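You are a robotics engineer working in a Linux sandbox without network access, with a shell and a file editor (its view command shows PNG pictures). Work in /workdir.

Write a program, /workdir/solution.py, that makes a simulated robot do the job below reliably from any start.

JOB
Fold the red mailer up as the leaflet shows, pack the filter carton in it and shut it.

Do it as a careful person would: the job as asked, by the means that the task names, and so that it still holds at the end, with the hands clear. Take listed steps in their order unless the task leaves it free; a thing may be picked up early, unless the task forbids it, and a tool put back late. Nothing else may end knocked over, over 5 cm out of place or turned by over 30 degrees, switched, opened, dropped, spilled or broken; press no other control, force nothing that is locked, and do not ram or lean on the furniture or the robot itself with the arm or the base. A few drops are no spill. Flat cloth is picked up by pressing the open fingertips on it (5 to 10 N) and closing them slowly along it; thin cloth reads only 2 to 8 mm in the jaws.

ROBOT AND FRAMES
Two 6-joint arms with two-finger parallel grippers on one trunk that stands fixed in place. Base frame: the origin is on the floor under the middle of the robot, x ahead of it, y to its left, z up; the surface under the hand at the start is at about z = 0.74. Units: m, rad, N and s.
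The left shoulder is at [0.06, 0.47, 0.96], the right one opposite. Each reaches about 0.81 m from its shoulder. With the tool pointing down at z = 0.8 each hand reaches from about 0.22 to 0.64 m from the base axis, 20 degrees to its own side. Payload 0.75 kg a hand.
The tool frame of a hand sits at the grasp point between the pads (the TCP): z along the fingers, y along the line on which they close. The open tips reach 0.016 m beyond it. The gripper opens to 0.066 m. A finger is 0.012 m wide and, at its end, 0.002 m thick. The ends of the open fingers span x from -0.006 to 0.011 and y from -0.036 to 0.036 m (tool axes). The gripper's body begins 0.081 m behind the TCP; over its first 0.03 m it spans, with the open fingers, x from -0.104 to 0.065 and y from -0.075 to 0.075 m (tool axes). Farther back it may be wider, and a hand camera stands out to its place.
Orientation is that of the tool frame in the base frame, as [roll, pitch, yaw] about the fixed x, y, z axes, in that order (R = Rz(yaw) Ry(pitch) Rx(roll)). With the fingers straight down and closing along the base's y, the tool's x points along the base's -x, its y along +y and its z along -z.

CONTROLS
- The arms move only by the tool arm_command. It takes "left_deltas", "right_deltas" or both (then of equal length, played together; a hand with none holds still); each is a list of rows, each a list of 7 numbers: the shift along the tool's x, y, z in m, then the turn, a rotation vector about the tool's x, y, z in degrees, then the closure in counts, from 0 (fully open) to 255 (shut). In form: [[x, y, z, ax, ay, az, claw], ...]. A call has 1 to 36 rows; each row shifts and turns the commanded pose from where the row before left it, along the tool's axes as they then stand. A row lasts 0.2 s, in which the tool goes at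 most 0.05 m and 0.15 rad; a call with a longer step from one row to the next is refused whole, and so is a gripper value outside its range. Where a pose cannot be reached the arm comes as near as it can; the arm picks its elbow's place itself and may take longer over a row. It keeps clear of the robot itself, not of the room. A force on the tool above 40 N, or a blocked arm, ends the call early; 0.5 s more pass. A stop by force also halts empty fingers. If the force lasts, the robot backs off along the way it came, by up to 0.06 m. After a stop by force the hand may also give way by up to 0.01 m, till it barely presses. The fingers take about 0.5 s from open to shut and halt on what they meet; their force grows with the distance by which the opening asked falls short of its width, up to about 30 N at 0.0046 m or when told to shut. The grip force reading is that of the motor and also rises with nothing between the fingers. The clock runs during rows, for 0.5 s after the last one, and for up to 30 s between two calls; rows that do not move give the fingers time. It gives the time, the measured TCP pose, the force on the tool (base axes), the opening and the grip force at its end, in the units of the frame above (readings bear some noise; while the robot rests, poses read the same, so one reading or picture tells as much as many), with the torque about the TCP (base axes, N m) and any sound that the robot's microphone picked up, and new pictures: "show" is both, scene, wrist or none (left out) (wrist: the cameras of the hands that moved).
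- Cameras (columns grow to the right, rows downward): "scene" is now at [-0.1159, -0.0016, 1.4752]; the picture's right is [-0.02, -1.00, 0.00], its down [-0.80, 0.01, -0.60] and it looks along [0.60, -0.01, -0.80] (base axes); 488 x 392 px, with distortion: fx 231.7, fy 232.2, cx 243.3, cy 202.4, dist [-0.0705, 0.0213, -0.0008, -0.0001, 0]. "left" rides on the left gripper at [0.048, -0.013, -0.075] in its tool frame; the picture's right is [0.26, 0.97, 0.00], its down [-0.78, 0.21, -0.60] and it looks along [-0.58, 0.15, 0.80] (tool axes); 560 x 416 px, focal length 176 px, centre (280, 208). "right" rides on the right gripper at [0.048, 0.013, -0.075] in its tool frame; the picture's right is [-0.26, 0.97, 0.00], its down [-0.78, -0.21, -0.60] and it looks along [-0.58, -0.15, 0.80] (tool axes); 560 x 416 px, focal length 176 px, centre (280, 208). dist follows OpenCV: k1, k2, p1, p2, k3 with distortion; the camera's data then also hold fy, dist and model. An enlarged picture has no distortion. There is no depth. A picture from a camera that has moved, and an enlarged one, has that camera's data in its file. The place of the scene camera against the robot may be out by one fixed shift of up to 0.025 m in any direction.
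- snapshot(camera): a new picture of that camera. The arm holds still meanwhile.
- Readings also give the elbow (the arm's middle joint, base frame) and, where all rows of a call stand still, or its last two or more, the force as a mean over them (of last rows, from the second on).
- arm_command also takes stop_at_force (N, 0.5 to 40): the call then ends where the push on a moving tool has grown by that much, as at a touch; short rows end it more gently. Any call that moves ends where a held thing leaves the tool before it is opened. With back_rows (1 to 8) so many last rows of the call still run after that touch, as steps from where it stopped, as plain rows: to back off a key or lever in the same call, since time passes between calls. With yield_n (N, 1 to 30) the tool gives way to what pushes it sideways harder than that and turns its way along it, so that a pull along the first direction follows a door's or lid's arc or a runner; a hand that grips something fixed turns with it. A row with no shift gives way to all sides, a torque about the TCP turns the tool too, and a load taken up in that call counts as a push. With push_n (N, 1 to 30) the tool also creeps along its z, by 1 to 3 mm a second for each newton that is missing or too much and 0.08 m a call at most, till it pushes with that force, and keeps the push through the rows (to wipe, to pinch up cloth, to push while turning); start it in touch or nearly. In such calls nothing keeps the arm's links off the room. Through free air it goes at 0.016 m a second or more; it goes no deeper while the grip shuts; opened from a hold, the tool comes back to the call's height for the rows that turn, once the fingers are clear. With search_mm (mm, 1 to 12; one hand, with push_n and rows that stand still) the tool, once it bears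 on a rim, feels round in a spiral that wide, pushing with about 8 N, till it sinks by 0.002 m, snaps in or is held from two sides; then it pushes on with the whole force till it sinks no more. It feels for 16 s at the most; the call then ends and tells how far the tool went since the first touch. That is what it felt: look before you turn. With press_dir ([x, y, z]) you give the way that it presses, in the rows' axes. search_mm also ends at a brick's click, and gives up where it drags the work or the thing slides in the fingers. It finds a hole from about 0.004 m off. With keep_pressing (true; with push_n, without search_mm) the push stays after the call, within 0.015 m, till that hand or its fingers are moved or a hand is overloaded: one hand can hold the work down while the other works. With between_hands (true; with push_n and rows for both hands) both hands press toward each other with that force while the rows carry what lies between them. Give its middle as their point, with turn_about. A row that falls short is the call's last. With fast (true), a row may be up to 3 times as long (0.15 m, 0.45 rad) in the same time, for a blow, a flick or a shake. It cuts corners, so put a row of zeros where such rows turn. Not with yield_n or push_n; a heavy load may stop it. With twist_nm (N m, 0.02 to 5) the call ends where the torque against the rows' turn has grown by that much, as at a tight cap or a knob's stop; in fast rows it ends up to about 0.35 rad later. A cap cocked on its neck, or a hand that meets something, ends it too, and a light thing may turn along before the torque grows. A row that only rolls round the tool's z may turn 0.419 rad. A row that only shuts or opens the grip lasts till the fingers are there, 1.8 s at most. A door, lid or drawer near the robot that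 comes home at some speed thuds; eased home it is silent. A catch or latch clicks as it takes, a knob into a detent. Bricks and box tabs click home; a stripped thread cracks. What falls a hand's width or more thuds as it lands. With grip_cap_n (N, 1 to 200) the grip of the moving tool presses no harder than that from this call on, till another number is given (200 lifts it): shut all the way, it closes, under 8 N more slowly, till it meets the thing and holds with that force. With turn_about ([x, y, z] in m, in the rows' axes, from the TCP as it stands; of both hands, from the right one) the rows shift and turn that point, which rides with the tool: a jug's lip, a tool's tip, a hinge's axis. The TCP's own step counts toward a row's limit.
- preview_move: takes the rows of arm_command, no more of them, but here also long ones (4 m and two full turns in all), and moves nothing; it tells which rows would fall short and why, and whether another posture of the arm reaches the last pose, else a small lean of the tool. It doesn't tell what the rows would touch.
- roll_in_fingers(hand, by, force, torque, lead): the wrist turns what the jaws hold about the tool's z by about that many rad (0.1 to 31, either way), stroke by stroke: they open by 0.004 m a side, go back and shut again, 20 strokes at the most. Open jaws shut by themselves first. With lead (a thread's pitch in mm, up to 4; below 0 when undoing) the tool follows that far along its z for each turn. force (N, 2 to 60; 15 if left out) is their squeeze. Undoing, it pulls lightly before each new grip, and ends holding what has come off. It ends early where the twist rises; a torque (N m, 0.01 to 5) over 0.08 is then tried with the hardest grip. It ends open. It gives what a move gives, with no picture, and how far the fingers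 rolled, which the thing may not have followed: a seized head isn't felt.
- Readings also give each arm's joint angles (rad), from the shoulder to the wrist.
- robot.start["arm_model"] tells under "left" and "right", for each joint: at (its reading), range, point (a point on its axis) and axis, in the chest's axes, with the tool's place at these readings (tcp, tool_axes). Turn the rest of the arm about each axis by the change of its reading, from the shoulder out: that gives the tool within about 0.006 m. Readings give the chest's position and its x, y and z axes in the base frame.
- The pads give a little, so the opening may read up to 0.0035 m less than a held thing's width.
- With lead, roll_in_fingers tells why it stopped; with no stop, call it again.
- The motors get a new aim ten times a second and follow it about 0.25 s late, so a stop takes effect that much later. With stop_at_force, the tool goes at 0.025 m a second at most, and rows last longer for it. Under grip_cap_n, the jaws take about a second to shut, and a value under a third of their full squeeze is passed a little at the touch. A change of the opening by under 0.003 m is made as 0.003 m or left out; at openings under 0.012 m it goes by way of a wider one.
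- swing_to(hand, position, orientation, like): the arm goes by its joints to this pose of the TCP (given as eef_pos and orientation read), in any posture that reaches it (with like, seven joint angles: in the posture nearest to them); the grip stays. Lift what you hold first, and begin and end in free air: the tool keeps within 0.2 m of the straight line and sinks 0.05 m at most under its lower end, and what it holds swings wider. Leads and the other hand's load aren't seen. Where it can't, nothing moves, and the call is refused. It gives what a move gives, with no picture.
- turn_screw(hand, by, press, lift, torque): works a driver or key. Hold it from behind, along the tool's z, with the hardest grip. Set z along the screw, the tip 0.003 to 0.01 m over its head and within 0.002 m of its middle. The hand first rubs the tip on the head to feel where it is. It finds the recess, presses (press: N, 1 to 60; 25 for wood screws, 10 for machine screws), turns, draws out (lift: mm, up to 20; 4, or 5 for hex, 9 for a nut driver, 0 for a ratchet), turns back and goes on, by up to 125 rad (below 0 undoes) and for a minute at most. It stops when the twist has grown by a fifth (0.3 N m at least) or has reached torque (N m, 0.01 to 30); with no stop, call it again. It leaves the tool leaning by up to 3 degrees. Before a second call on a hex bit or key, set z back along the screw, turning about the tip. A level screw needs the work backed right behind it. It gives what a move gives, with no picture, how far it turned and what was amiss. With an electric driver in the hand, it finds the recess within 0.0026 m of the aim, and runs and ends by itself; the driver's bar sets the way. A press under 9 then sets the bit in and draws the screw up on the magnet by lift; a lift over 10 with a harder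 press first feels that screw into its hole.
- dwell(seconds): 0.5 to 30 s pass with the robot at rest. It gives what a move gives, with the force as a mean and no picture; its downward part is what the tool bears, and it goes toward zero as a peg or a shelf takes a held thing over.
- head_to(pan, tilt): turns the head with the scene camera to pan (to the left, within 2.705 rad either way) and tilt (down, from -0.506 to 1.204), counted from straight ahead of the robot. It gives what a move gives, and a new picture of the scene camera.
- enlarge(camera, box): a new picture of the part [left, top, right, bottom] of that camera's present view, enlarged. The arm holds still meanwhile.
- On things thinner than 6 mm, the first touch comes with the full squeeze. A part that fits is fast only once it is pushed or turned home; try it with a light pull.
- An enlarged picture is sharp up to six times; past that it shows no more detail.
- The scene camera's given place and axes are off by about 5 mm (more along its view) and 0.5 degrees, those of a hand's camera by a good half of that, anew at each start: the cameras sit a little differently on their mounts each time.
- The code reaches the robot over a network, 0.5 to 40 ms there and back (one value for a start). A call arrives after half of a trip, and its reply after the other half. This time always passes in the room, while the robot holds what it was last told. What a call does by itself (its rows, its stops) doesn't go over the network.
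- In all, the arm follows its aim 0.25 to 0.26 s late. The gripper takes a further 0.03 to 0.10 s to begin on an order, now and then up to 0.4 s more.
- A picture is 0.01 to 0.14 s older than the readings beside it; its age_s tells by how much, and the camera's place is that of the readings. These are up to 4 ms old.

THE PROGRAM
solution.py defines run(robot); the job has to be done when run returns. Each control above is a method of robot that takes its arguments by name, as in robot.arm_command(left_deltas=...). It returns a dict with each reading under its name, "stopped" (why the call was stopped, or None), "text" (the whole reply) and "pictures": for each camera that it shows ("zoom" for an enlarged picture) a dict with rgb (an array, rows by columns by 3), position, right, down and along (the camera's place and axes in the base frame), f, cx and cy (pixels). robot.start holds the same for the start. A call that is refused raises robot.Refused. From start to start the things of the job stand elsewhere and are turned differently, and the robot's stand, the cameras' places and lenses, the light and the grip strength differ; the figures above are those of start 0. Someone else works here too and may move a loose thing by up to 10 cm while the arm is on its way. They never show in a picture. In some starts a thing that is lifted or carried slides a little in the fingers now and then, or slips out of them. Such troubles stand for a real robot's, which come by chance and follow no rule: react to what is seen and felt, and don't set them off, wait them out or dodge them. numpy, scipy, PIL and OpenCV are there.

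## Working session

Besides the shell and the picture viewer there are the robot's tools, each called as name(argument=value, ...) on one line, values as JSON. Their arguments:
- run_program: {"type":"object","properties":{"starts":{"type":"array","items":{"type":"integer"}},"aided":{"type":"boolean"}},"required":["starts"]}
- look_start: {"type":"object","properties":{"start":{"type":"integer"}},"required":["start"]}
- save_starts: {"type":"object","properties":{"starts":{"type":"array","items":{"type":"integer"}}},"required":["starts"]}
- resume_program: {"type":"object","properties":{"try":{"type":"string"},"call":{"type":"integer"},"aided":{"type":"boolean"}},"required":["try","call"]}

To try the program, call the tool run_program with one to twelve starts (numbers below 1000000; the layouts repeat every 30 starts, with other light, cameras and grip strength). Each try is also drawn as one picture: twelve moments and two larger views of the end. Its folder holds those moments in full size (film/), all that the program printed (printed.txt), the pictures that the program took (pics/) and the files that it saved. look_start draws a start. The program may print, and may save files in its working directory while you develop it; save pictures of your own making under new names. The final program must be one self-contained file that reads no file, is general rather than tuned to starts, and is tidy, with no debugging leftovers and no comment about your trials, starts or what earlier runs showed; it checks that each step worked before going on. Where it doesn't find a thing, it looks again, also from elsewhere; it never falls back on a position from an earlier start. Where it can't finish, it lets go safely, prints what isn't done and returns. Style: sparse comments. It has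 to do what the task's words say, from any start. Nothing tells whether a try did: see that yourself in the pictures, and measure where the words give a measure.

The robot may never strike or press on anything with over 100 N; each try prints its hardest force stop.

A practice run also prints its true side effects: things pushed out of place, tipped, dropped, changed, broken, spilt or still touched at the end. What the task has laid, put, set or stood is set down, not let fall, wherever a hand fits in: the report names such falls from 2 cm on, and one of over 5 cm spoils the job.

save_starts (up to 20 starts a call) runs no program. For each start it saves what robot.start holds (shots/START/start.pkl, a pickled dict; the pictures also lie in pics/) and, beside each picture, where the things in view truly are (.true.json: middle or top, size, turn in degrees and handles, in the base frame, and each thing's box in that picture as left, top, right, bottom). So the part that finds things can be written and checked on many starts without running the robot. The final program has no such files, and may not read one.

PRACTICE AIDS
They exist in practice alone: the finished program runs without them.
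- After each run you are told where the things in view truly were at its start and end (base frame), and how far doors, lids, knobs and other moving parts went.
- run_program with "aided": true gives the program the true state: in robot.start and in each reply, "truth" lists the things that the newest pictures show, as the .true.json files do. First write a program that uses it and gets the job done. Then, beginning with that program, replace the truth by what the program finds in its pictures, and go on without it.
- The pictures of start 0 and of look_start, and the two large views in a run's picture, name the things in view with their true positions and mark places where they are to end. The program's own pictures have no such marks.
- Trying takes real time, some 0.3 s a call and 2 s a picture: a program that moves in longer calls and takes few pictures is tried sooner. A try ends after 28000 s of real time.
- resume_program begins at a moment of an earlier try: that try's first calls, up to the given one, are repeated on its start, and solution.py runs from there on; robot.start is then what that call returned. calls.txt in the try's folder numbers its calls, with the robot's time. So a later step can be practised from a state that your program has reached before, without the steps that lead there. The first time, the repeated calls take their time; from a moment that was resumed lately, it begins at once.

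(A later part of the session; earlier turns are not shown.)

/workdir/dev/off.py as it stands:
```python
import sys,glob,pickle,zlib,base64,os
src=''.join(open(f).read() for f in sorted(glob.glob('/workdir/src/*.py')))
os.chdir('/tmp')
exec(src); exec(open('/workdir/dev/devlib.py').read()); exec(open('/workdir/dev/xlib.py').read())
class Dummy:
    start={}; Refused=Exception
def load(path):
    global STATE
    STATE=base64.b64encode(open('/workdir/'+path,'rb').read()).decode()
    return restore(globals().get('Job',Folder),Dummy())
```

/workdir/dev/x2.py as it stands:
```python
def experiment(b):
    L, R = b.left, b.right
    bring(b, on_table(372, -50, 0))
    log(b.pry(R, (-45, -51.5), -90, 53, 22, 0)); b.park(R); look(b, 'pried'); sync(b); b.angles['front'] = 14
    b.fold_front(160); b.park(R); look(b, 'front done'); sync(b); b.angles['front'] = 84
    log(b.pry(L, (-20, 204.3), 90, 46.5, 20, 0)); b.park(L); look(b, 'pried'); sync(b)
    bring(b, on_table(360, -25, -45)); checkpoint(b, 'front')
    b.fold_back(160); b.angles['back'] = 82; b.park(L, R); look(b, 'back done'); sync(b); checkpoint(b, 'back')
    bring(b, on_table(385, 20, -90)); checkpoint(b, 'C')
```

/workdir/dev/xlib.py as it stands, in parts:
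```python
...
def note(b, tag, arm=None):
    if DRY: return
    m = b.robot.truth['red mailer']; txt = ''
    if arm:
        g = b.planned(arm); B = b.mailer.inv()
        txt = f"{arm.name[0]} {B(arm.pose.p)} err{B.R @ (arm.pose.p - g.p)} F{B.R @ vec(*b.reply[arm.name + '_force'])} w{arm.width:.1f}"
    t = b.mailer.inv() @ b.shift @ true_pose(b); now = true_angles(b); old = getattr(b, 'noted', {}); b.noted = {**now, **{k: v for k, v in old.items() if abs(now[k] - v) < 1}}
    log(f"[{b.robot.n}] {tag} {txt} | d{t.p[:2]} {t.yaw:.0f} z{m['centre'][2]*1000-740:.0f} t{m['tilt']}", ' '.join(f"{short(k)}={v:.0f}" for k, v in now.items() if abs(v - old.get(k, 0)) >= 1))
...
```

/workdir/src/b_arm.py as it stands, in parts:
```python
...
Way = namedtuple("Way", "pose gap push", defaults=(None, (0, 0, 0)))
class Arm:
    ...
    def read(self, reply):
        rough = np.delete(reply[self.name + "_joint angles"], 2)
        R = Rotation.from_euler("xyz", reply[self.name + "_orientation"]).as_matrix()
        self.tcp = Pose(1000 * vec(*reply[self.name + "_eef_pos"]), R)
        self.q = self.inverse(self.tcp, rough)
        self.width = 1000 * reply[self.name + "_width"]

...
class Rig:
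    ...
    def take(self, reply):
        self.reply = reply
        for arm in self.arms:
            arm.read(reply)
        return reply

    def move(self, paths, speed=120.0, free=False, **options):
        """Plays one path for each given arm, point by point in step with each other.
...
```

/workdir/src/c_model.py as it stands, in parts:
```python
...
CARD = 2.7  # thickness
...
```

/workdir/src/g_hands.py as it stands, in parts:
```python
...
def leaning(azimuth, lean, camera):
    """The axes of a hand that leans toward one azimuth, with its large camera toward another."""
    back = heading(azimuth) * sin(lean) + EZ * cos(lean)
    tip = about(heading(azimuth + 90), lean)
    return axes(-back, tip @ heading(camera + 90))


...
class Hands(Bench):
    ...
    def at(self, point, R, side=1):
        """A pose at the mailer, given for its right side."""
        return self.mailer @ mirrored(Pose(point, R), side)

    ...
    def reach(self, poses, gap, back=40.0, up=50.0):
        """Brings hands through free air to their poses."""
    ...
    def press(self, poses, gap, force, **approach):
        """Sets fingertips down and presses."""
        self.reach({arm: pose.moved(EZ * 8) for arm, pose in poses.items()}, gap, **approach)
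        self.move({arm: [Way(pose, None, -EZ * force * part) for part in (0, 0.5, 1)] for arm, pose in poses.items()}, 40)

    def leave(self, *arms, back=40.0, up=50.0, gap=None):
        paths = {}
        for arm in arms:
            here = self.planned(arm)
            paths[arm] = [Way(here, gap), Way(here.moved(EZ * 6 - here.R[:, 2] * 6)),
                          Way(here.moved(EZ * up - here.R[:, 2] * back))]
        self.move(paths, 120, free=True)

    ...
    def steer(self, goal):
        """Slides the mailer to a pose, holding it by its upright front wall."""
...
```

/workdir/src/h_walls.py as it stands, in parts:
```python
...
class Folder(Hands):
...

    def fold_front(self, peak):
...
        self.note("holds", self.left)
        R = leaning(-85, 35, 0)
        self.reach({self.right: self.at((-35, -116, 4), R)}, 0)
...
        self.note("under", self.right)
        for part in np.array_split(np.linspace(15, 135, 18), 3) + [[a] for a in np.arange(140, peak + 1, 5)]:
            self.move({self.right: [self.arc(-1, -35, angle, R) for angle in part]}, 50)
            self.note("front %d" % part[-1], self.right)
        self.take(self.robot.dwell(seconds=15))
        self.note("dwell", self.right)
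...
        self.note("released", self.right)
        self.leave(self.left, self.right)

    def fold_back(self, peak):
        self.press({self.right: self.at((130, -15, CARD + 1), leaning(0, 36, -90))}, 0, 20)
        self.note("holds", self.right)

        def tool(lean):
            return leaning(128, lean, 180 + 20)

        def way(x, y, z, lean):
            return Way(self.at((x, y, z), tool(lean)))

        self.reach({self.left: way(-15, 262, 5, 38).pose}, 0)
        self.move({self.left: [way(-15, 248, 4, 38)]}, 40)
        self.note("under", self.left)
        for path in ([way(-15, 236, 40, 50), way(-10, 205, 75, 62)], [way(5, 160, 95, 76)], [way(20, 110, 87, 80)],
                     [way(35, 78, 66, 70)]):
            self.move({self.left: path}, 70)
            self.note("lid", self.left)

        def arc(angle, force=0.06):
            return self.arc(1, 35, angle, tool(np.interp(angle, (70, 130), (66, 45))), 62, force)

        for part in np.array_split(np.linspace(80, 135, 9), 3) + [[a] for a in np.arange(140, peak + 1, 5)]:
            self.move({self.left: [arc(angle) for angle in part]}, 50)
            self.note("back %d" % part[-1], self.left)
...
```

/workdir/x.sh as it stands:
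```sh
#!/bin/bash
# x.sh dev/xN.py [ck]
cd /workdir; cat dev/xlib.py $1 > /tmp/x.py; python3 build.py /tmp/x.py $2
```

```bash
cd /workdir; cat $(ls -d runs/* | tail -1)/log.txt
```

```text
[81] stroke | box [369. -37. 741.] -4.0 0  
[87] clamped r [-45.1 -74.5   1.6] err[-0.1 -2.  -0.7] F[-0.8 -2.7 22.2] w58.2 | d[-0.1  1. ] -0 z1 t0 
[88] pried r [-45.8 -70.7  18.2] err[-0.8  0.9 -2.2] F[ -2.9 -11.8  22.5] w49.8 | d[-0.2  3. ] -0 z1 t0 front=36
True
[93] pried | box [370. -32. 742.] -4.0 0  front=13
[96] holds l [-36.4  23.4   6.1] err[-1.4 -1.6  1.4] F[-1.6  1.1 14.8] w59.9 | d[-1.  -0.1] -0 z1 t0 front=13
[99] under r [ -35.8 -102.     1.8] err[-0.8 -0.  -1.2] F[-3.8 -5.1  3.6] w0.0 | d[ 0. -0.] -0 z1 t0 
[100] front 50 r [-35.4 -90.8  29.3] err[-0.3 -4.3 -4. ] F[-1.6 -8.4 -2.7] w0.0 | d[ 0. -0.] -0 z1 t0 front=42
[101] front 92 r [-35.3 -52.1  46.2] err[-0.2  0.3  0. ] F[-2.9 -7.7  3.9] w0.0 | d[ 0. -0.] -0 z1 t0 front=92
[102] front 135 r [-35.8 -21.8  34.2] err[-0.7 -0.1  0.4] F[-3.3 -7.5  5.5] w0.0 | d[ 0. -0.] -0 z1 t0 front=135
[103] front 140 r [-35.6 -19.9  32.3] err[-0.6 -1.   1.3] F[ -4.6 -10.2   7.7] w0.0 | d[ 0. -0.] -0 z1 t0 front=138 Lfear=-5 Rfear=-5
[104] front 145 r [-35.5 -17.6  29.7] err[-0.5 -1.3  1.8] F[ -5.1 -13.    9.9] w0.0 | d[ 0. -0.] -0 z1 t0 front=142 Lfear=-14 Rfear=-14
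[105] front 150 r [-35.4 -15.3  26.9] err[-0.4 -4.5  0.1] F[ -6.2 -18.3  12.3] w0.0 | d[ 0. -0.] -0 z1 t0 front=147 Lfear=-26 Rfear=-26
[106] front 155 r [-35.1 -13.6  24.6] err[-0.1 -4.8  1.3] F[ -5.3 -17.9  14. ] w0.0 | d[-0.1  1. ] -0 z1 t0 front=150 Lfear=-39 Rfear=-39
[107] front 160 r [-34.8 -10.9  19.6] err[ 0.2 -3.8 -0.1] F[ -4.2 -12.6  10.2] w0.0 | d[-0.1  1. ] -0 z1 t0 front=158 Lfear=-67 Rfear=-67
[108] dwell r [-34.2  -9.1  18. ] err[ 0.8 -1.9 -1.7] F[ -3.3 -14.   10.3] w0.0 | d[0.9 2.1] 1 z1 t0 front=160 Lfear=-76 Rfear=-76
[109] released r [-34.5 -74.2  40.2] err[ 0.5  1.  -0.6] F[ 3.1  4.  -3.4] w0.0 | d[0.9 2.1] 1 z1 t0 front=96 Lfear=-44 Rfear=-44
[113] front done | box [371. -30. 742.] -3.0 0  front=96 Lfear=-44 Rfear=-44
[117] clamped l [-20.  223.1   1.8] err[ 0.   1.  -0.4] F[ 0.4  1.  19.5] w53.8 | d[ 0.1 -1. ] -0 z2 t0 
[118] pried l [-20.6 222.   16.9] err[-0.6  0.3 -1.6] F[-2.5  9.8 21.2] w44.0 | d[ 1.1 -1.9] -0 z2 t0 tuck=38
True
[123] pried | box [372. -34. 742.] -3.0 0  front=96 tuck=14 Lfear=-44 Rfear=-44
[126] gripped r [ 42.1 -50.7  32.7] err[ 2.1 -2.5 -2.4] F[2.  1.1 0.6] w18.2 | d[ 0. -0.] -0 z2 t0 tuck=14
[127] steered r [-21.1 -44.7  35.2] err[-0.5  0.9  0. ] F[ 4.1  6.8 -0.2] w2.2 | d[-17.   19.1] -41 z3 t1 front=92
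[129] stroke | box [356. -14. 742.] -44.0 0  front=92 tuck=14? Lfear=-44 Rfear=-44
== checkpoint front at call 131, t=237.6
[134] holds r [128.8 -16.    3.6] err[-1.2 -1.  -0.1] F[-2.8 -3.4 25.2] w0.0 | d[-0.  0.] -0 z1 t0 
[137] under l [-15.2 251.4   2.8] err[-0.2  3.4 -1.2] F[ 5.2  4.7 -2.9] w0.0 | d[-0.  0.] -0 z2 t0 Rtop=1
[138] lid l [-10.3 215.5  76.9] err[-0.3 10.5  1.9] F[ 1.6  7.7 -1.9] w0.0 | d[-0.  -1.4] 1 z2 t0 back=8 lid=13 tuck=44
[139] lid l [  4.3 169.7  97.3] err[-0.7  9.7  2.3] F[-1.6  6.   3.3] w0.0 | d[-0.  -1.4] 1 z4 t1 back=20 lid=29 tuck=20 Router=1
[140] lid l [ 21.1 116.3  89. ] err[1.1 6.3 2. ] F[-4.8  1.6  3. ] w0.0 | d[-0.  -1.4] 1 z3 t1 back=16 lid=66
[141] lid l [37.4 84.1 68.3] err[2.4 6.1 2.3] F[-1.5  3.2 -1.4] w0.0 | d[-0.  -1.4] 1 z2 t0 back=14 lid=99 Router=-0
[142] back 93 l [35.6 51.9 63. ] err[0.7 0.  1.2] F[ 0.   2.5 -2.8] w0.0 | d[-0.  -1.4] 1 z2 t0 back=16 lid=125
[143] back 114 l [34.8 30.2 59. ] err[ 0.1 -0.   1.3] F[ 0.9  1.8 -2. ] w0.0 | d[-0.  -1.4] 1 z2 t0 lid=137
[144] back 135 l [36.5 12.2 48.7] err[1.9 0.9 2.7] F[-5.8  2.7  5.2] w0.0 | d[-0.  -1.4] 1 z2 t0 back=31 lid=138 Lwing=-1 Rwing=-1
[145] back 140 l [37.3  5.5 47.8] err[1.9 0.9 2.9] F[-5.8  2.5  4.1] w0.0 | d[-0.  -1.4] 1 z2 t0 back=34
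[146] back 145 l [38.1  0.8 44.5] err[ 2.8 -0.2  3.8] F[-3.5  3.6  4.1] w0.0 | d[-0.  -1.4] 1 z2 t0 front=87 back=38 Lwing=-2 Rwing=-2
[147] back 150 l [38.  -1.7 40.7] err[2.7 0.4 4.5] F[-5.2  2.7  6. ] w0.0 | d[-0.  -1.4] 1 z1 t0 front=82 back=41 tuck=17
[148] back 155 l [39.4 -6.4 39. ] err[ 4.1 -1.5  7.5] F[-5.5  2.2  9.2] w0.0 | d[-0.  -1.4] 1 z1 t0 front=81 lid=140 tuck=15 Lwing=-3 Rwing=-3
[149] back 160 l [40.2 -7.2 37.7] err[ 4.9  0.1 11.2] F[-4.6  3.1  9.7] w0.0 | d[-0.  -1.4] 1 z1 t0 tuck=13 Lwing=-5 Rwing=-5
[150] released l [36.1 78.1 59.4] err[1.1 1.8 2.5] F[-4.7 -1.1  3.9] w0.0 | d[-0.  -1.4] 1 z1 t0 back=14 lid=109 tuck=14 Lwing=-1 Rwing=-1
[154] back done | box [349. -16. 741.] -43.0 0  front=81 back=15? lid=82 tuck=14 Lfear=-43? Lwing=-1 Rfear=-43 Rbear=1? Rtop=1 Rwing=-1?
== checkpoint back at call 154, t=282.2
[157] gripped r [ 42.3 -58.   31.4] err[ 2.3 -1.1 -3.5] F[-1.5  2.9  4.1] w2.8 | d[-0.  -1.4] -0 z1 t0 front=83 back=15 lid=82 Lfear=-42 Rfear=-41
[158] steered r [-22.8 -15.5  34.9] err[-0.2 -0.8 -0.1] F[ 2.1 -6.8  0.6] w2.2 | d[-13.7  52.8] -46 z3 t2 
[160] stroke | box [375.  32. 741.] -89.0 0  front=83 back=15 lid=81 tuck=14 Lfear=-42 Lwing=-1 Rfear=-41 Rbear=1 Rwing=-1
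== checkpoint C at call 162, t=298.0
done: calls 162 real 165
```

```bash
cd /workdir
ls runs/025_start19/film | head -20
```

```text
00_126s.png
01_133s.png
02_149s.png
03_158s.png
04_167s.png
05_195s.png
06_207s.png
07_232s.png
08_245s.png
09_259s.png
10_288s.png
11_298s.png
```

View /workdir/runs/025_start19/film.png

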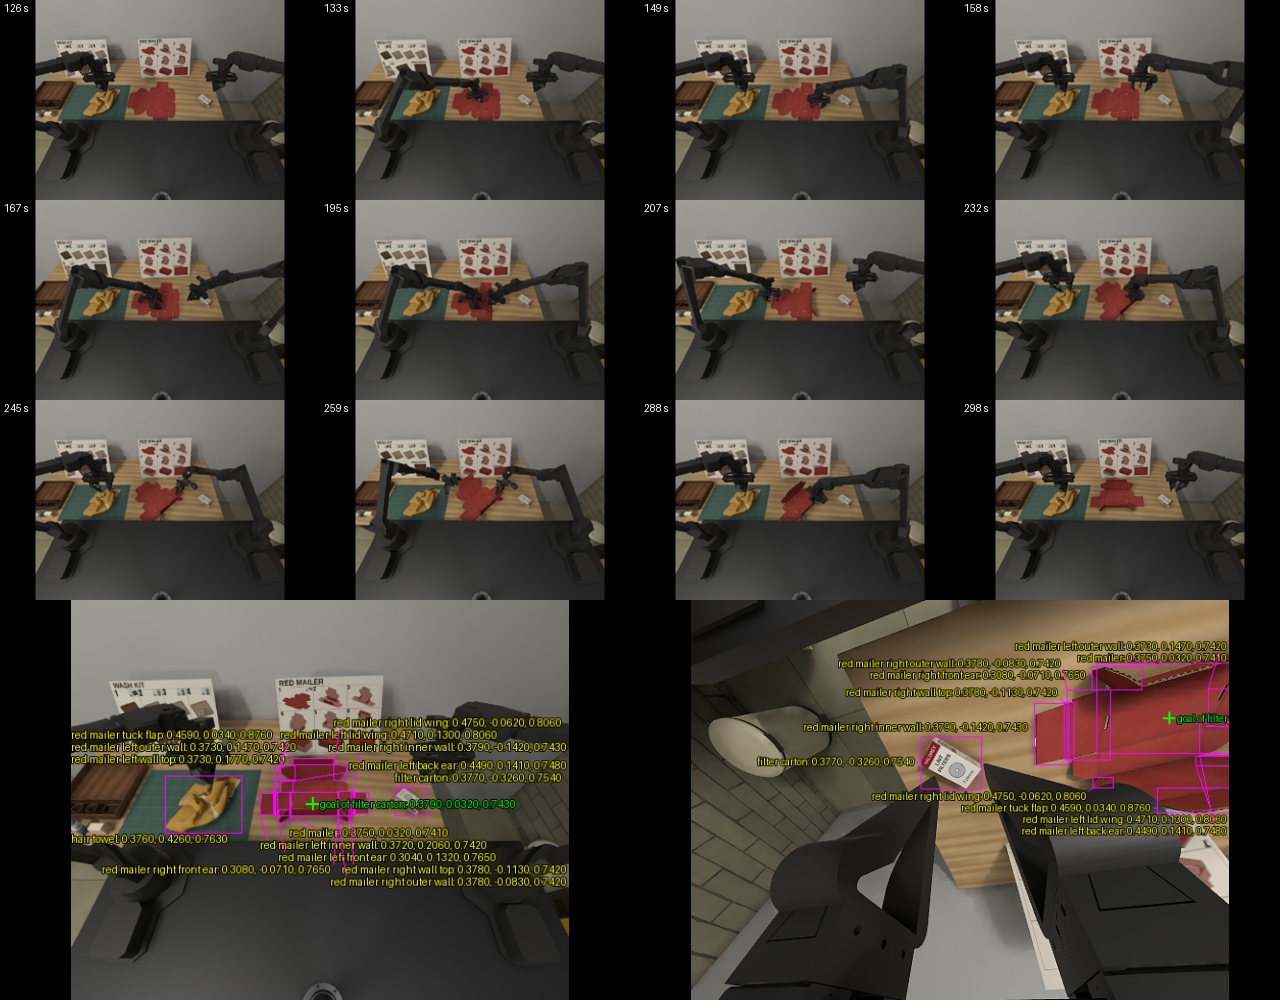

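```bash
cd /workdir; python3 - <<'EOF'
s=open('/workdir/src/h_walls.py').read()
a=s.index("    def fold_front(")
s=s[:a]+'''    def fold_front(self, peak):
        self.press({self.left: self.at((-35, 25, CARD + 2), leaning(90, 30, 90))}, 60, 14)
        R = leaning(-85, 35, 0)
        self.reach({self.right: self.at((-35, -116, 4), R)}, 0)
        self.move({self.right: [Way(self.at((-35, -102, 3), R))]}, 40)
        self.note("under", self.right)
        self.move({self.right: [self.arc(-1, -35, angle, R) for angle in np.linspace(15, 135, 18)]}, 60)
        self.move({self.right: [self.arc(-1, -35, angle, R) for angle in np.linspace(138, peak, 5)]}, 30)
        self.note("front", self.right)
        self.take(self.robot.dwell(seconds=10))
        self.note("dwell", self.right)
        self.move({self.right: [self.arc(-1, -35, angle, R, force=0) for angle in np.linspace(peak, 65, 8)]}, 90)
        self.note("released", self.right)
        self.leave(self.left, self.right)

    def fold_back(self, peak):
        self.press({self.right: self.at((131, -15, CARD + 1), leaning(-12, 36, -90))}, 0, 18)
        self.note("holds", self.right)

        def way(x, y, z, lean):
            return Way(self.at((x, y, z), leaning(90, lean, 0)))

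        self.reach({self.left: way(-20, 262, 5, 45).pose}, 0)
        self.move({self.left: [way(-20, 246, 3, 45)]}, 40)
        self.note("under", self.left)
        for path in ([way(-20, 240, 28, 55), way(-20, 222, 40, 63)], [way(-15, 190, 48, 66)], [way(-10, 160, 58, 72)],
                     [way(0, 130, 68, 78)], [way(10, 100, 68, 78)], [way(20, 80, 62, 72)]):
            self.move({self.left: path}, 60)
            self.note("lid", self.left)

        def arc(angle, force=0.06):
            return self.arc(1, 30, angle, leaning(90, np.interp(angle, (70, 150), (68, 48)), 0), 64, force)

        for part in np.array_split(np.linspace(80, 140, 9), 3) + [[a] for a in np.arange(145, peak + 1, 5)]:
            self.move({self.left: [arc(angle) for angle in part]}, 50)
            self.note("back %d" % part[-1], self.left)
        self.move({self.left: [arc(angle, 0) for angle in np.linspace(peak, 70, 8)]}, 90)
        self.note("released", self.left)
        self.leave(self.left, self.right, back=70, up=20)
'''
open('/workdir/src/h_walls.py','w').write(s)
EOF
sed -i 's/fold_front(160)/fold_front(153)/; s/on_table(360, -25, -45)/on_table(358, -25, -30)/; s/fold_back(160)/fold_back(155)/' dev/x2.py
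python3 dev/dry.py dev/x2.py runs/021_start19/ck_flat.pkl | cut -c1-230 | grep fold_back | sed 's/body=[0-9][0-9][0-9][a-zA-Z]*//g; s/x=999//g; s/experiment//' | cut -c1-110;  python3 dev/dry.py dev/x2.py runs/021_start19/ck_flat.pkl q; ./x.sh dev/x2.py runs/021_start19/ck_flat.pkl
```

```text
fold_back/press        n=3 hh=396 | r m=0.09!! dq=0.02 z=36 x=459 body=55Rinner fing=-1Router q=[0.6 1.4 2.4]
fold_back/reach        n=11 hh=308 | l m=0.47 dq=0.11 z=99   fing=89tuck q=[ 0.7  1.4 -0.7]
fold_back/reach        n=5 hh=288 | l m=0.32 dq=0.03 z=21 x=449 body=90tuck fing=10tuck q=[ 0.8  1.2 -0.8]
/fold_back   n=3 hh=274 | l m=0.32 dq=0.01 z=19 x=441 body=77tuck fing=-1tuck q=[ 0.8  1.2 -0.7]
/fold_back   n=5 hh=260 | l m=0.27 dq=0.05 z=17 x=440 body=75tuck fing=7tuck q=[ 1.   1.4 -0.8]
/fold_back   n=3 hh=233 | l m=0.27 dq=0.02 z=18 x=429 body=59tuck fing=38tuck q=[ 1.1  1.4 -0.8]
/fold_back   n=3 hh=209 | l m=0.24 dq=0.04 z=17 x=418 body=28tuck fing=47lid q=[ 1.2  1.4 -0.8]
/fold_back   n=3 hh=183 | l m=0.20 dq=0.04 z=15 x=416 body=12tuck fing=50tuck q=[ 1.3  1.5 -0.8]
/fold_back   n=3 hh=160 | l m=0.18 dq=0.02 z=15 x=426 body=12tuck fing=51lid q=[ 1.4  1.5 -0.8]
/fold_back   n=2 hh=136 | l m=0.19 dq=0.05 z=18 x=412 body=15lid fing=52lid q=[ 1.3  1.4 -0.7]
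/fold_back   n=4 hh=98 | l m=0.21 dq=0.05 z=27 x=423 body=25lid fing=57lid q=[ 1.2  1.2 -0.6]
/fold_back   n=3 hh=72 | l m=0.25 dq=0.03 z=46 x=391 body=44lid fing=53floor q=[ 1.1  1.1 -0.5]
/fold_back   n=3 hh=47 | l m=0.25 dq=0.04 z=49 x=380 body=46lid fing=41floor q=[ 1.   1.1 -0.4]
/fold_back   n=1 hh=43 | l m=0.24 dq=0.02 z=47 x=378 body=44lid fing=36floor q=[ 1.   1.  -0.4]
/fold_back   n=1 hh=38 | l m=0.24 dq=0.02 z=45 x=377 body=42lid fing=32floor q=[ 1.   1.  -0.3]
/fold_back   n=1 hh=34 | l m=0.22 dq=0.01 z=40 x=375 body=38lid fing=27floor q=[ 1.   1.  -0.3]
/fold_back   n=8 hh=34 | l m=0.19 dq=0.06 z=26 x=375 body=23lid fing=27floor q=[ 1.3  1.3 -0.7]
fold_back/leave        n=6 hh=127 | l m=0.19 dq=0.03 z=26 x=417 body=23lid fing=55back q=[ 1.2  1.4 -0.6] | r 
True
True
press/reach            n=5 hh=382 | r m=0.10!! dq=0.04 z=44 x=459 body=61Rinner fing=7Router q=[0.6 1.4 2.4]
fold_back/press        n=3 hh=396 | r m=0.09!! dq=0.02 z=36 x=459 body=55Rinner fing=-1Router q=[0.6 1.4 2.4]
fold_back/leave        n=6 hh=127 | l m=0.19 dq=0.03 z=26 x=417 body=23lid fing=55back q=[ 1.2  1.4 -0.6] | r m=0.09!! dq=0.06 z=36 x=459 body=55Rinner fing=-1Router q=[0.5 1.6 2.5]
resume at call 75
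```

```bash
cd /workdir && ls && wc -l src/* dev/*.py
```

```text
build.py
dev
geo.py
pics
runs
shots
solution.py
src
start0
x.sh
  100 src/a_base.py
  239 src/b_arm.py
   89 src/c_model.py
  173 src/d_vision.py
  100 src/e_bench.py
   95 src/g_hands.py
   88 src/h_walls.py
   47 dev/base0.py
   46 dev/cal.py
   72 dev/devlib.py
   53 dev/dry.py
   20 dev/exp_fr.py
   39 dev/fing.py
   25 dev/fr.py
   16 dev/fr2.py
   14 dev/fr3.py
   20 dev/fr4.py
   24 dev/fr5.py
   27 dev/fr6.py
   49 dev/kin0.py
   11 dev/mont.py
   10 dev/off.py
    8 dev/poly.py
   18 dev/rect.py
    3 dev/x1.py
    9 dev/x2.py
   37 dev/x3.py
   14 dev/x4.py
    8 dev/x5.py
   16 dev/x6.py
   25 dev/xlib.py
 1495 total
```

```bash
cd /workdir && cat src/a_base.py src/b_arm.py src/c_model.py
```

```text
"""Folds the red mailer, packs the filter carton in it and shuts it.

Lengths are in mm. Joint angles are in rad, all other angles in degrees.
The mailer's frame has its origin under the middle of the floor, x along the
long side and y toward the lid.
"""
from collections import namedtuple

import cv2
import numpy as np
from scipy import ndimage
from scipy.optimize import least_squares
from scipy.spatial.transform import Rotation

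TABLE = 740.0
EX, EY, EZ = np.eye(3)


class Failure(Exception):
    """A step could not be done."""


def vec(*values):
    return np.array(values, float)


def unit(v):
    return np.asarray(v, float) / np.linalg.norm(v)


def sin(deg):
    return np.sin(np.radians(deg))


def cos(deg):
    return np.cos(np.radians(deg))


def wrap(deg):
    return (deg + 180.0) % 360.0 - 180.0


def turn(rotvec):
    return cv2.Rodrigues(np.array(rotvec, float))[0]


def about(axis, deg):
    return turn(unit(axis) * np.radians(deg))


def rotvec_of(R):
    return Rotation.from_matrix(R).as_rotvec()


class Pose:
    """A rigid transform."""

    def __init__(self, p=(0, 0, 0), R=np.eye(3)):
        self.p, self.R = np.array(p, float), np.array(R, float)

    def __matmul__(self, other):
        return Pose(self.p + self.R @ other.p, self.R @ other.R)

    def __call__(self, points):
        return np.asarray(points, float) @ self.R.T + self.p

    def inv(self):
        return Pose(-self.R.T @ self.p, self.R.T)

    def moved(self, shift):
        return Pose(self.p + shift, self.R)

    def toward(self, other, part):
        step = turn(part * rotvec_of(self.R.T @ other.R))
        return Pose(self.p + part * (other.p - self.p), self.R @ step)

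    def twist(self):
        return np.r_[self.p, rotvec_of(self.R)]

    @property
    def yaw(self):
        return np.degrees(np.arctan2(self.R[1, 0], self.R[0, 0]))


def small_pose(twist):
    return Pose(twist[:3], turn(twist[3:]))


def on_table(x, y, yaw):
    return Pose((x, y, TABLE), about(EZ, yaw))


def axes(along, closing):
    """The hand's axes for fingers that point along one direction and close along another."""
    z = unit(along)
    y = unit(closing - z * np.dot(closing, z))
    return np.column_stack([np.cross(y, z), y, z])


DOWN = axes(-EZ, EY)


# ---------------------------------------------------------------- the arms

UPPER_ARM = vec(59.5, 0, 300)
FOREARM, WRIST_TO_TCP = 300.0, 199.7
TIP = Pose((3.5, 0, 16))  # midway between the ends of the fingers
OPEN = 66.0
STIFFNESS = vec(150, 330, 280, 30, 90, 15)  # N m / rad
DROOP = np.radians([0, 0.2, 0.12, 0.6, 0.2, 1.4])  # per N m of gravity
PLAY = np.radians([0.19, 0.47, 0.43, 0.16, 0.24, 0.18])  # half the band in which friction holds a joint
PLAY_PER_LOAD = np.radians([0, 0.087, 0, 0, 0, 0])
ROW_TIME, MAX_ROWS = 0.2, 36

# A point of a path: the pose of the fingertips, their opening and the force they exert.
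Way = namedtuple("Way", "pose gap push", defaults=(None, (0, 0, 0)))


class Arm:
    """One arm: its kinematics, its calibration and what its motors were last told."""

    def __init__(self, name, start):
        self.name = name
        self.sign = 1 if name == "right" else -1
        model = start["arm_model"][name]
        self.shoulder = 1000 * (vec(*model["point"][1]) + start["chest position"])
        self.limits = np.delete(model["range"], 2, axis=0)
        self.stand, self.offsets, self.hand = Pose(), np.zeros(6), TIP
        self.gap, self.push = OPEN, np.zeros(3)
        self.read(start)
        self.lose_aim()

    def chain(self, q):
        """The joints' axes, a point on each, and the TCP, as the motors count them."""
        spin = EZ * self.sign
        R, joint_axes, frames = np.eye(3), [], []
        for axis, angle in zip((spin, EY, EY, spin, EY, spin), q):
            joint_axes.append(R @ axis)
            R = R @ turn(axis * angle)
            frames.append(R)
        elbow = self.shoulder + frames[1] @ UPPER_ARM
        wrist = elbow + frames[2][:, 2] * FOREARM
        points = [self.shoulder, self.shoulder, elbow, wrist, wrist, wrist]
        return np.array(joint_axes), np.array(points), Pose(wrist + R[:, 2] * WRIST_TO_TCP, R)

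    def forward(self, q):
        return self.chain(q)[2]

    def inverse(self, tcp, near):
        w = tcp.p - tcp.R[:, 2] * WRIST_TO_TCP - self.shoulder
        upper, bend = np.linalg.norm(UPPER_ARM), np.arctan2(UPPER_ARM[0], UPPER_ARM[2])
        elbow = np.arccos(np.clip((w @ w - upper**2 - FOREARM**2) / (2 * upper * FOREARM), -1, 1))
        heading = np.arctan2(w[1], w[0])
        lean = np.arctan2(np.hypot(w[0], w[1]), w[2])
        lean -= np.arctan2(FOREARM * np.sin(elbow), upper + FOREARM * np.cos(elbow))
        M = (turn(EZ * heading) @ turn(EY * (lean + elbow))).T @ tcp.R
        options = []
        for flip in (1, -1):
            q = vec(self.sign * heading, lean - bend, elbow + bend,
                    self.sign * np.arctan2(flip * M[1, 2], flip * M[0, 2]),
                    flip * np.arccos(np.clip(M[2, 2], -1, 1)),
                    self.sign * np.arctan2(flip * M[2, 1], -flip * M[2, 0]))
            options.append(near + (q - near + np.pi) % (2 * np.pi) - np.pi)
        return min(options, key=lambda q: np.abs(q - near).sum())

    def flange(self, q):
        return self.stand @ self.forward(q + self.offsets)

    def joints_for(self, pose, near):
        tcp = self.stand.inv() @ pose @ self.hand.inv()
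        return self.inverse(tcp, near + self.offsets) - self.offsets

    def margin(self, q):
        """How far the joints are from their ends, from a straight elbow and from a straight wrist."""
        return min((q - self.limits[:, 0]).min(), (self.limits[:, 1] - q).min(), q[2] - 0.22)

    @property
    def pose(self):
        return self.flange(self.q) @ self.hand

    def sag(self, q):
        """How far gravity draws each joint from its aim, and the joint's play."""
        joint_axes, points, tcp = self.chain(q)
        shoulder, elbow, wrist = points[1:4]
        masses = ((1, 0.80, shoulder + 0.68 * (elbow - shoulder)),
                  (2, 0.73, elbow + 0.62 * (wrist - elbow)),
                  (5, 0.76, tcp((-12, 0, -110))))
        torque = np.zeros(6)
        for last, mass, centre in masses:
            lever = np.cross(joint_axes, centre - points)[:last + 1, 2]
            torque[:last + 1] -= 9.8e-3 * mass * lever
        return DROOP * torque, PLAY + PLAY_PER_LOAD * np.abs(torque)

    def aim_for(self, q, direction, push):
        """The aim that takes the joints to q, moving in the given directions and exerting a force."""
        droop, play = self.sag(q)
        joint_axes, points, tcp = self.chain(q)
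        torque = 1e-3 * np.cross(joint_axes, tcp(TIP.p) - points) @ push
        return q - droop + direction * play + torque / STIFFNESS

    def read(self, reply):
        rough = np.delete(reply[self.name + "_joint angles"], 2)
        R = Rotation.from_euler("xyz", reply[self.name + "_orientation"]).as_matrix()
        self.tcp = Pose(1000 * vec(*reply[self.name + "_eef_pos"]), R)
        self.q = self.inverse(self.tcp, rough)
        self.width = 1000 * reply[self.name + "_width"]

    def lose_aim(self):
        """Start afresh from the measured pose where the commanded one isn't known."""
        self.aim = self.q - self.sag(self.q)[0]
        self.direction, self.push, self.doubt = np.zeros(6), np.zeros(3), 1.0
        self.goal = self.q.copy()

    def expected(self, q, aims):
        """Where the joints come to rest in free air after these aims."""
        for aim in aims:
            droop, play = self.sag(q)
            q = np.clip(q, aim + droop - play, aim + droop + play)
        return q


class Rig:
    """Moves the arms along paths, making up for their sag and friction."""

    def __init__(self, robot):
        self.robot = robot
        self.left, self.right = Arm("left", robot.start), Arm("right", robot.start)
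        self.arms = (self.left, self.right)
        self.reply = robot.start

    def other(self, arm):
        return self.left if arm is self.right else self.right

    def take(self, reply):
        self.reply = reply
        for arm in self.arms:
            arm.read(reply)
        return reply

    def move(self, paths, speed=120.0, free=False, **options):
        """Plays one path for each given arm, point by point in step with each other.

        With free, the hands touch nothing heavy, so the miss at the end tells about the aim.
        """
        steps = {arm: [] for arm in paths}
        last = {arm: Way(arm.flange(arm.goal) @ arm.hand, arm.gap, arm.push) for arm in paths}
        for k in range(max(map(len, paths.values()))):
            ways = {arm: path[min(k, len(path) - 1)] for arm, path in paths.items()}
            count = max(self.rows_between(last[arm].pose, ways[arm].pose, speed) for arm in paths)
            for arm, way in ways.items():
                way = Way(way.pose, last[arm].gap if way.gap is None else way.gap, vec(*way.push))
                for part in np.arange(1, count + 1) / count:
                    near = steps[arm][-1][0] if steps[arm] else arm.goal
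                    q = arm.joints_for(last[arm].pose.toward(way.pose, part), near)
                    steps[arm].append((q, way.gap, last[arm].push + part * (way.push - last[arm].push)))
                last[arm] = way
        return self.play(steps, free, lead=speed < 100, **options)

    def swing(self, goals, speed=0.6, **options):
        """Takes arms through free air to the given joints, in a straight line of the joints."""
        count = max(int(np.abs(q - arm.goal).max() / (speed * ROW_TIME)) + 1 for arm, q in goals.items())
        steps = {arm: [(arm.goal + (q - arm.goal) * k / count, arm.gap, np.zeros(3)) for k in range(1, count + 1)]
                 for arm, q in goals.items()}
        return self.play(steps, True, **options)

    @staticmethod
    def rows_between(a, b, speed):
        angle = np.linalg.norm(rotvec_of(a.R.T @ b.R))
        by_turn = angle / min(0.12, speed * ROW_TIME / 110)
        return int(max(np.linalg.norm(b.p - a.p) / (speed * ROW_TIME), by_turn) - 1e-6) + 1

    def play(self, steps, free, lead=False, **options):
        for arm, path in steps.items():
            if min(arm.margin(q) for q, _, _ in path) < 0.03:
                raise Failure(f"the {arm.name} arm cannot reach where it has to go")
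        rows = {arm: [] for arm in steps}
        now = {arm: (arm.goal, arm.direction, arm.gap, arm.push) for arm in steps}
        for k in range(len(next(iter(steps.values())))):
            turned = {arm: np.where(np.abs(path[k][0] - now[arm][0]) > 4e-4,
                                    np.sign(path[k][0] - now[arm][0]), now[arm][1]) for arm, path in steps.items()}
            # Joints that reverse first take up their play, while the hand stands still.
            if lead and any(np.any((turned[a] != now[a][1])[1:3] & (np.abs(steps[a][k][0] - now[a][0])[1:3] > 3e-3))
                            for a in steps):
                for arm, (q, _, gap, push) in now.items():
                    rows[arm].append((arm.aim_for(q, turned[arm], push), gap))
            for arm, path in steps.items():
                q, gap, push = path[k]
                rows[arm].append((arm.aim_for(q, turned[arm], push), gap))
                now[arm] = (q, turned[arm], gap, push)
        expected = {arm: arm.expected(arm.q, [aim for aim, _ in rows[arm]]) for arm in steps}
        for arm, state in now.items():
            arm.goal, arm.direction, arm.gap, arm.push = state
        self.send(rows, options)
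        for arm in steps:
            if free and not arm.push.any():
                miss = arm.q - expected[arm]
                arm.aim = arm.aim + arm.doubt * miss
                arm.doubt = max(0.35, 0.7 * arm.doubt)
        return self.reply

    def send(self, rows, options):
        deltas = {arm: [] for arm in rows}
        for k in range(len(next(iter(rows.values())))):
            spans = {arm: (arm.forward(arm.aim), arm.forward(path[k][0])) for arm, path in rows.items()}
            twists = [(a.inv() @ b).twist() for a, b in spans.values()]
            parts = int(max(max(np.linalg.norm(t[:3]) / 48, np.linalg.norm(t[3:]) / 0.145) for t in twists)) + 1
            for arm, (a, b) in spans.items():
                arm.aim, gap = rows[arm][k]
                claw = float(np.clip(255 * (1 - gap / OPEN), 0, 255))
                for i in range(parts):
                    t = (a.toward(b, i / parts).inv() @ a.toward(b, (i + 1) / parts)).twist()
                    deltas[arm].append([*map(float, t[:3] / 1000), *map(float, np.degrees(t[3:])), claw])
        total = len(next(iter(deltas.values())))
        for first in range(0, total, MAX_ROWS):
            call = {arm.name + "_deltas": d[first:first + MAX_ROWS] for arm, d in deltas.items()}
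            extra = {k: v for k, v in options.items() if k != "show" or first + MAX_ROWS >= total}
            reply = self.take(self.robot.arm_command(**call, **extra))
            short = [f"{key}: {reply[key]}" for key in reply if " hand " in key and "row" in str(reply[key])]
            if reply["stopped"] or short:
                for arm in self.arms:
                    if reply["stopped"] or any(text.startswith(arm.name) for text in short):
                        arm.lose_aim()
                raise Stopped(reply["stopped"] or short[0])

    def settle(self, arms, within=1.2, tries=3):
        """Corrects the hands in free air till they are where their paths ended."""
        for _ in range(tries):
            off = [arm for arm in arms
                   if np.linalg.norm(arm.pose.p - (arm.flange(arm.goal) @ arm.hand).p) > within]
            if not off:
                return
            steps = {arm: [(arm.goal, arm.gap, np.zeros(3))] for arm in off}
            for arm in off:
                arm.goal = np.where(np.abs(arm.q - arm.goal) > 1.2e-3, arm.q, arm.goal)
            self.play(steps, True)


class Stopped(Failure):
    """The robot ended a move early."""


# ---------------------------------------------------------------- the mailer

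CARD = 2.7  # thickness
HALF_X, HALF_Y, WALL = 88.4, 51.5, 53.0
CARTON = vec(50, 100, 28)

# A panel as it lies in the flat blank: the point and the axis of its crease, and its corners.
# cuts lists the sides, by their first corner, that are cut edges and not creases.
Panel = namedtuple("Panel", "parent pivot axis corners cuts")


def symmetric(half):
    return half + [(-x, y) for x, y in reversed(half)]


def blank():
    panels = {
        "floor": Panel(None, None, None, symmetric([(88.4, -51.5), (88.4, 51.5)]), ()),
        "front": Panel("floor", (0, -51.5), -EX, symmetric([(8, -96), (11, -104.5), (85.6, -104.5), (85.6, -51.5)]),
                       (1, 5)),
        "back": Panel("floor", (0, 51.5), EX, symmetric([(85.6, 51.5), (85.6, 104.6)]), ()),
        "lid": Panel("back", (0, 104.6), EX, symmetric([(77.7, 104.6), (77.7, 204.3)]), ()),
        "tuck": Panel("lid", (0, 204.3), EX,
                      symmetric([(72.4, 204.3), (72.4, 227.3), (71, 236.3), (66.5, 244), (59, 249.4), (50, 250.8)]),
                      tuple(range(11))),
    }
    ear = [(85, 54.7), (128.8, 54.8), (132.4, 58.4), (132.4, 86.7), (107.4, 101), (85, 102.3)]
    wing = [(77, 107.3), (88.2, 110.1), (99.7, 117.9), (110.8, 131.7), (120.9, 148.6), (120.9, 182), (77, 197.6)]
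    for s in (-1, 1):
        sided = {
            "front ear": ("front", 85, [(x, -y) for x, y in ear], (1, 2, 3, 4)),
            "back ear": ("back", 85, ear, (1, 2, 3, 4)),
            "outer": ("floor", 88.4, [(88.4, -52.7), (141.4, -52.7), (141.4, 52.7), (88.4, 52.7)], ()),
            "top": (("outer", s), 141.4, [(141.4, -48.7), (148.2, -48.4), (148.2, 48.4), (141.4, 48.7)], (0, 2)),
            "inner": (("top", s), 148.2,
                      [(148.2, -48.4), (199.3, -45.7), (199.3, -12), (199.3, 12), (199.3, 45.7), (148.2, 48.4)],
                      (0, 1, 3, 4)),
            "wing": ("lid", 77, wing, tuple(range(6))),
        }
        for name, (parent, x, corners, cuts) in sided.items():
            panels[name, s] = Panel(parent, (s * x, 0), -s * EY, [(s * a, b) for a, b in corners], cuts)
    return panels


PANELS = blank()


def placed(angles):
    """Where each panel's flat coordinates lie in the mailer's frame, z = 0 in the middle of the card."""
    frames = {}
    for name, panel in PANELS.items():
        if panel.parent is None:
            frames[name] = Pose((0, 0, CARD / 2))
        else:
            R, pivot = turn(panel.axis * np.radians(angles.get(name, 0.0))), vec(*panel.pivot, 0)
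            frames[name] = frames[panel.parent] @ Pose(pivot - R @ pivot, R)
    return frames


def rim(name, sides, spacing=3.0):
    """Points along sides of a panel, each with a point further along and one further out."""
    corners = np.c_[PANELS[name].corners, np.zeros(len(PANELS[name].corners))]
    out = []
    for i in sides:
        a, b = corners[i], corners[(i + 1) % len(corners)]
        along = unit(b - a)
        outward = np.cross(along, EZ)
        outward *= np.sign(outward @ ((a + b) / 2 - corners.mean(0)))
        count = max(1, int(np.linalg.norm(b - a) / spacing))
        for part in (np.arange(count) + 0.5) / count:
            p = a + part * (b - a)
            out.append([p, p + along, p + outward])
    return np.array(out).reshape(-1, 3, 3)


FLAT_RIM = np.concatenate([rim(name, panel.cuts) for name, panel in PANELS.items()]) + EZ * CARD


def finger_rim():
    """The outlines of the open fingers' ends as a hand's camera sees them, in the tool's frame."""
    out = []
    for s in (-1, 1):
        for a, b, outward in (((-1.3, 33, 16), (8.4, 33, 16), EZ), ((-1.3, 33, 16), (-8, 34.7, -4), -EX),
                              ((8.4, 35.3, 16), (12.6, 43.5, -4), EX + s * EY)):
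            a, b = vec(*a) * (1, s, 1), vec(*b) * (1, s, 1)
            out += [[p, p + unit(b - a), p + outward] for p in np.linspace(a, b, 12)[2:-2]]
    return np.array(out)
```

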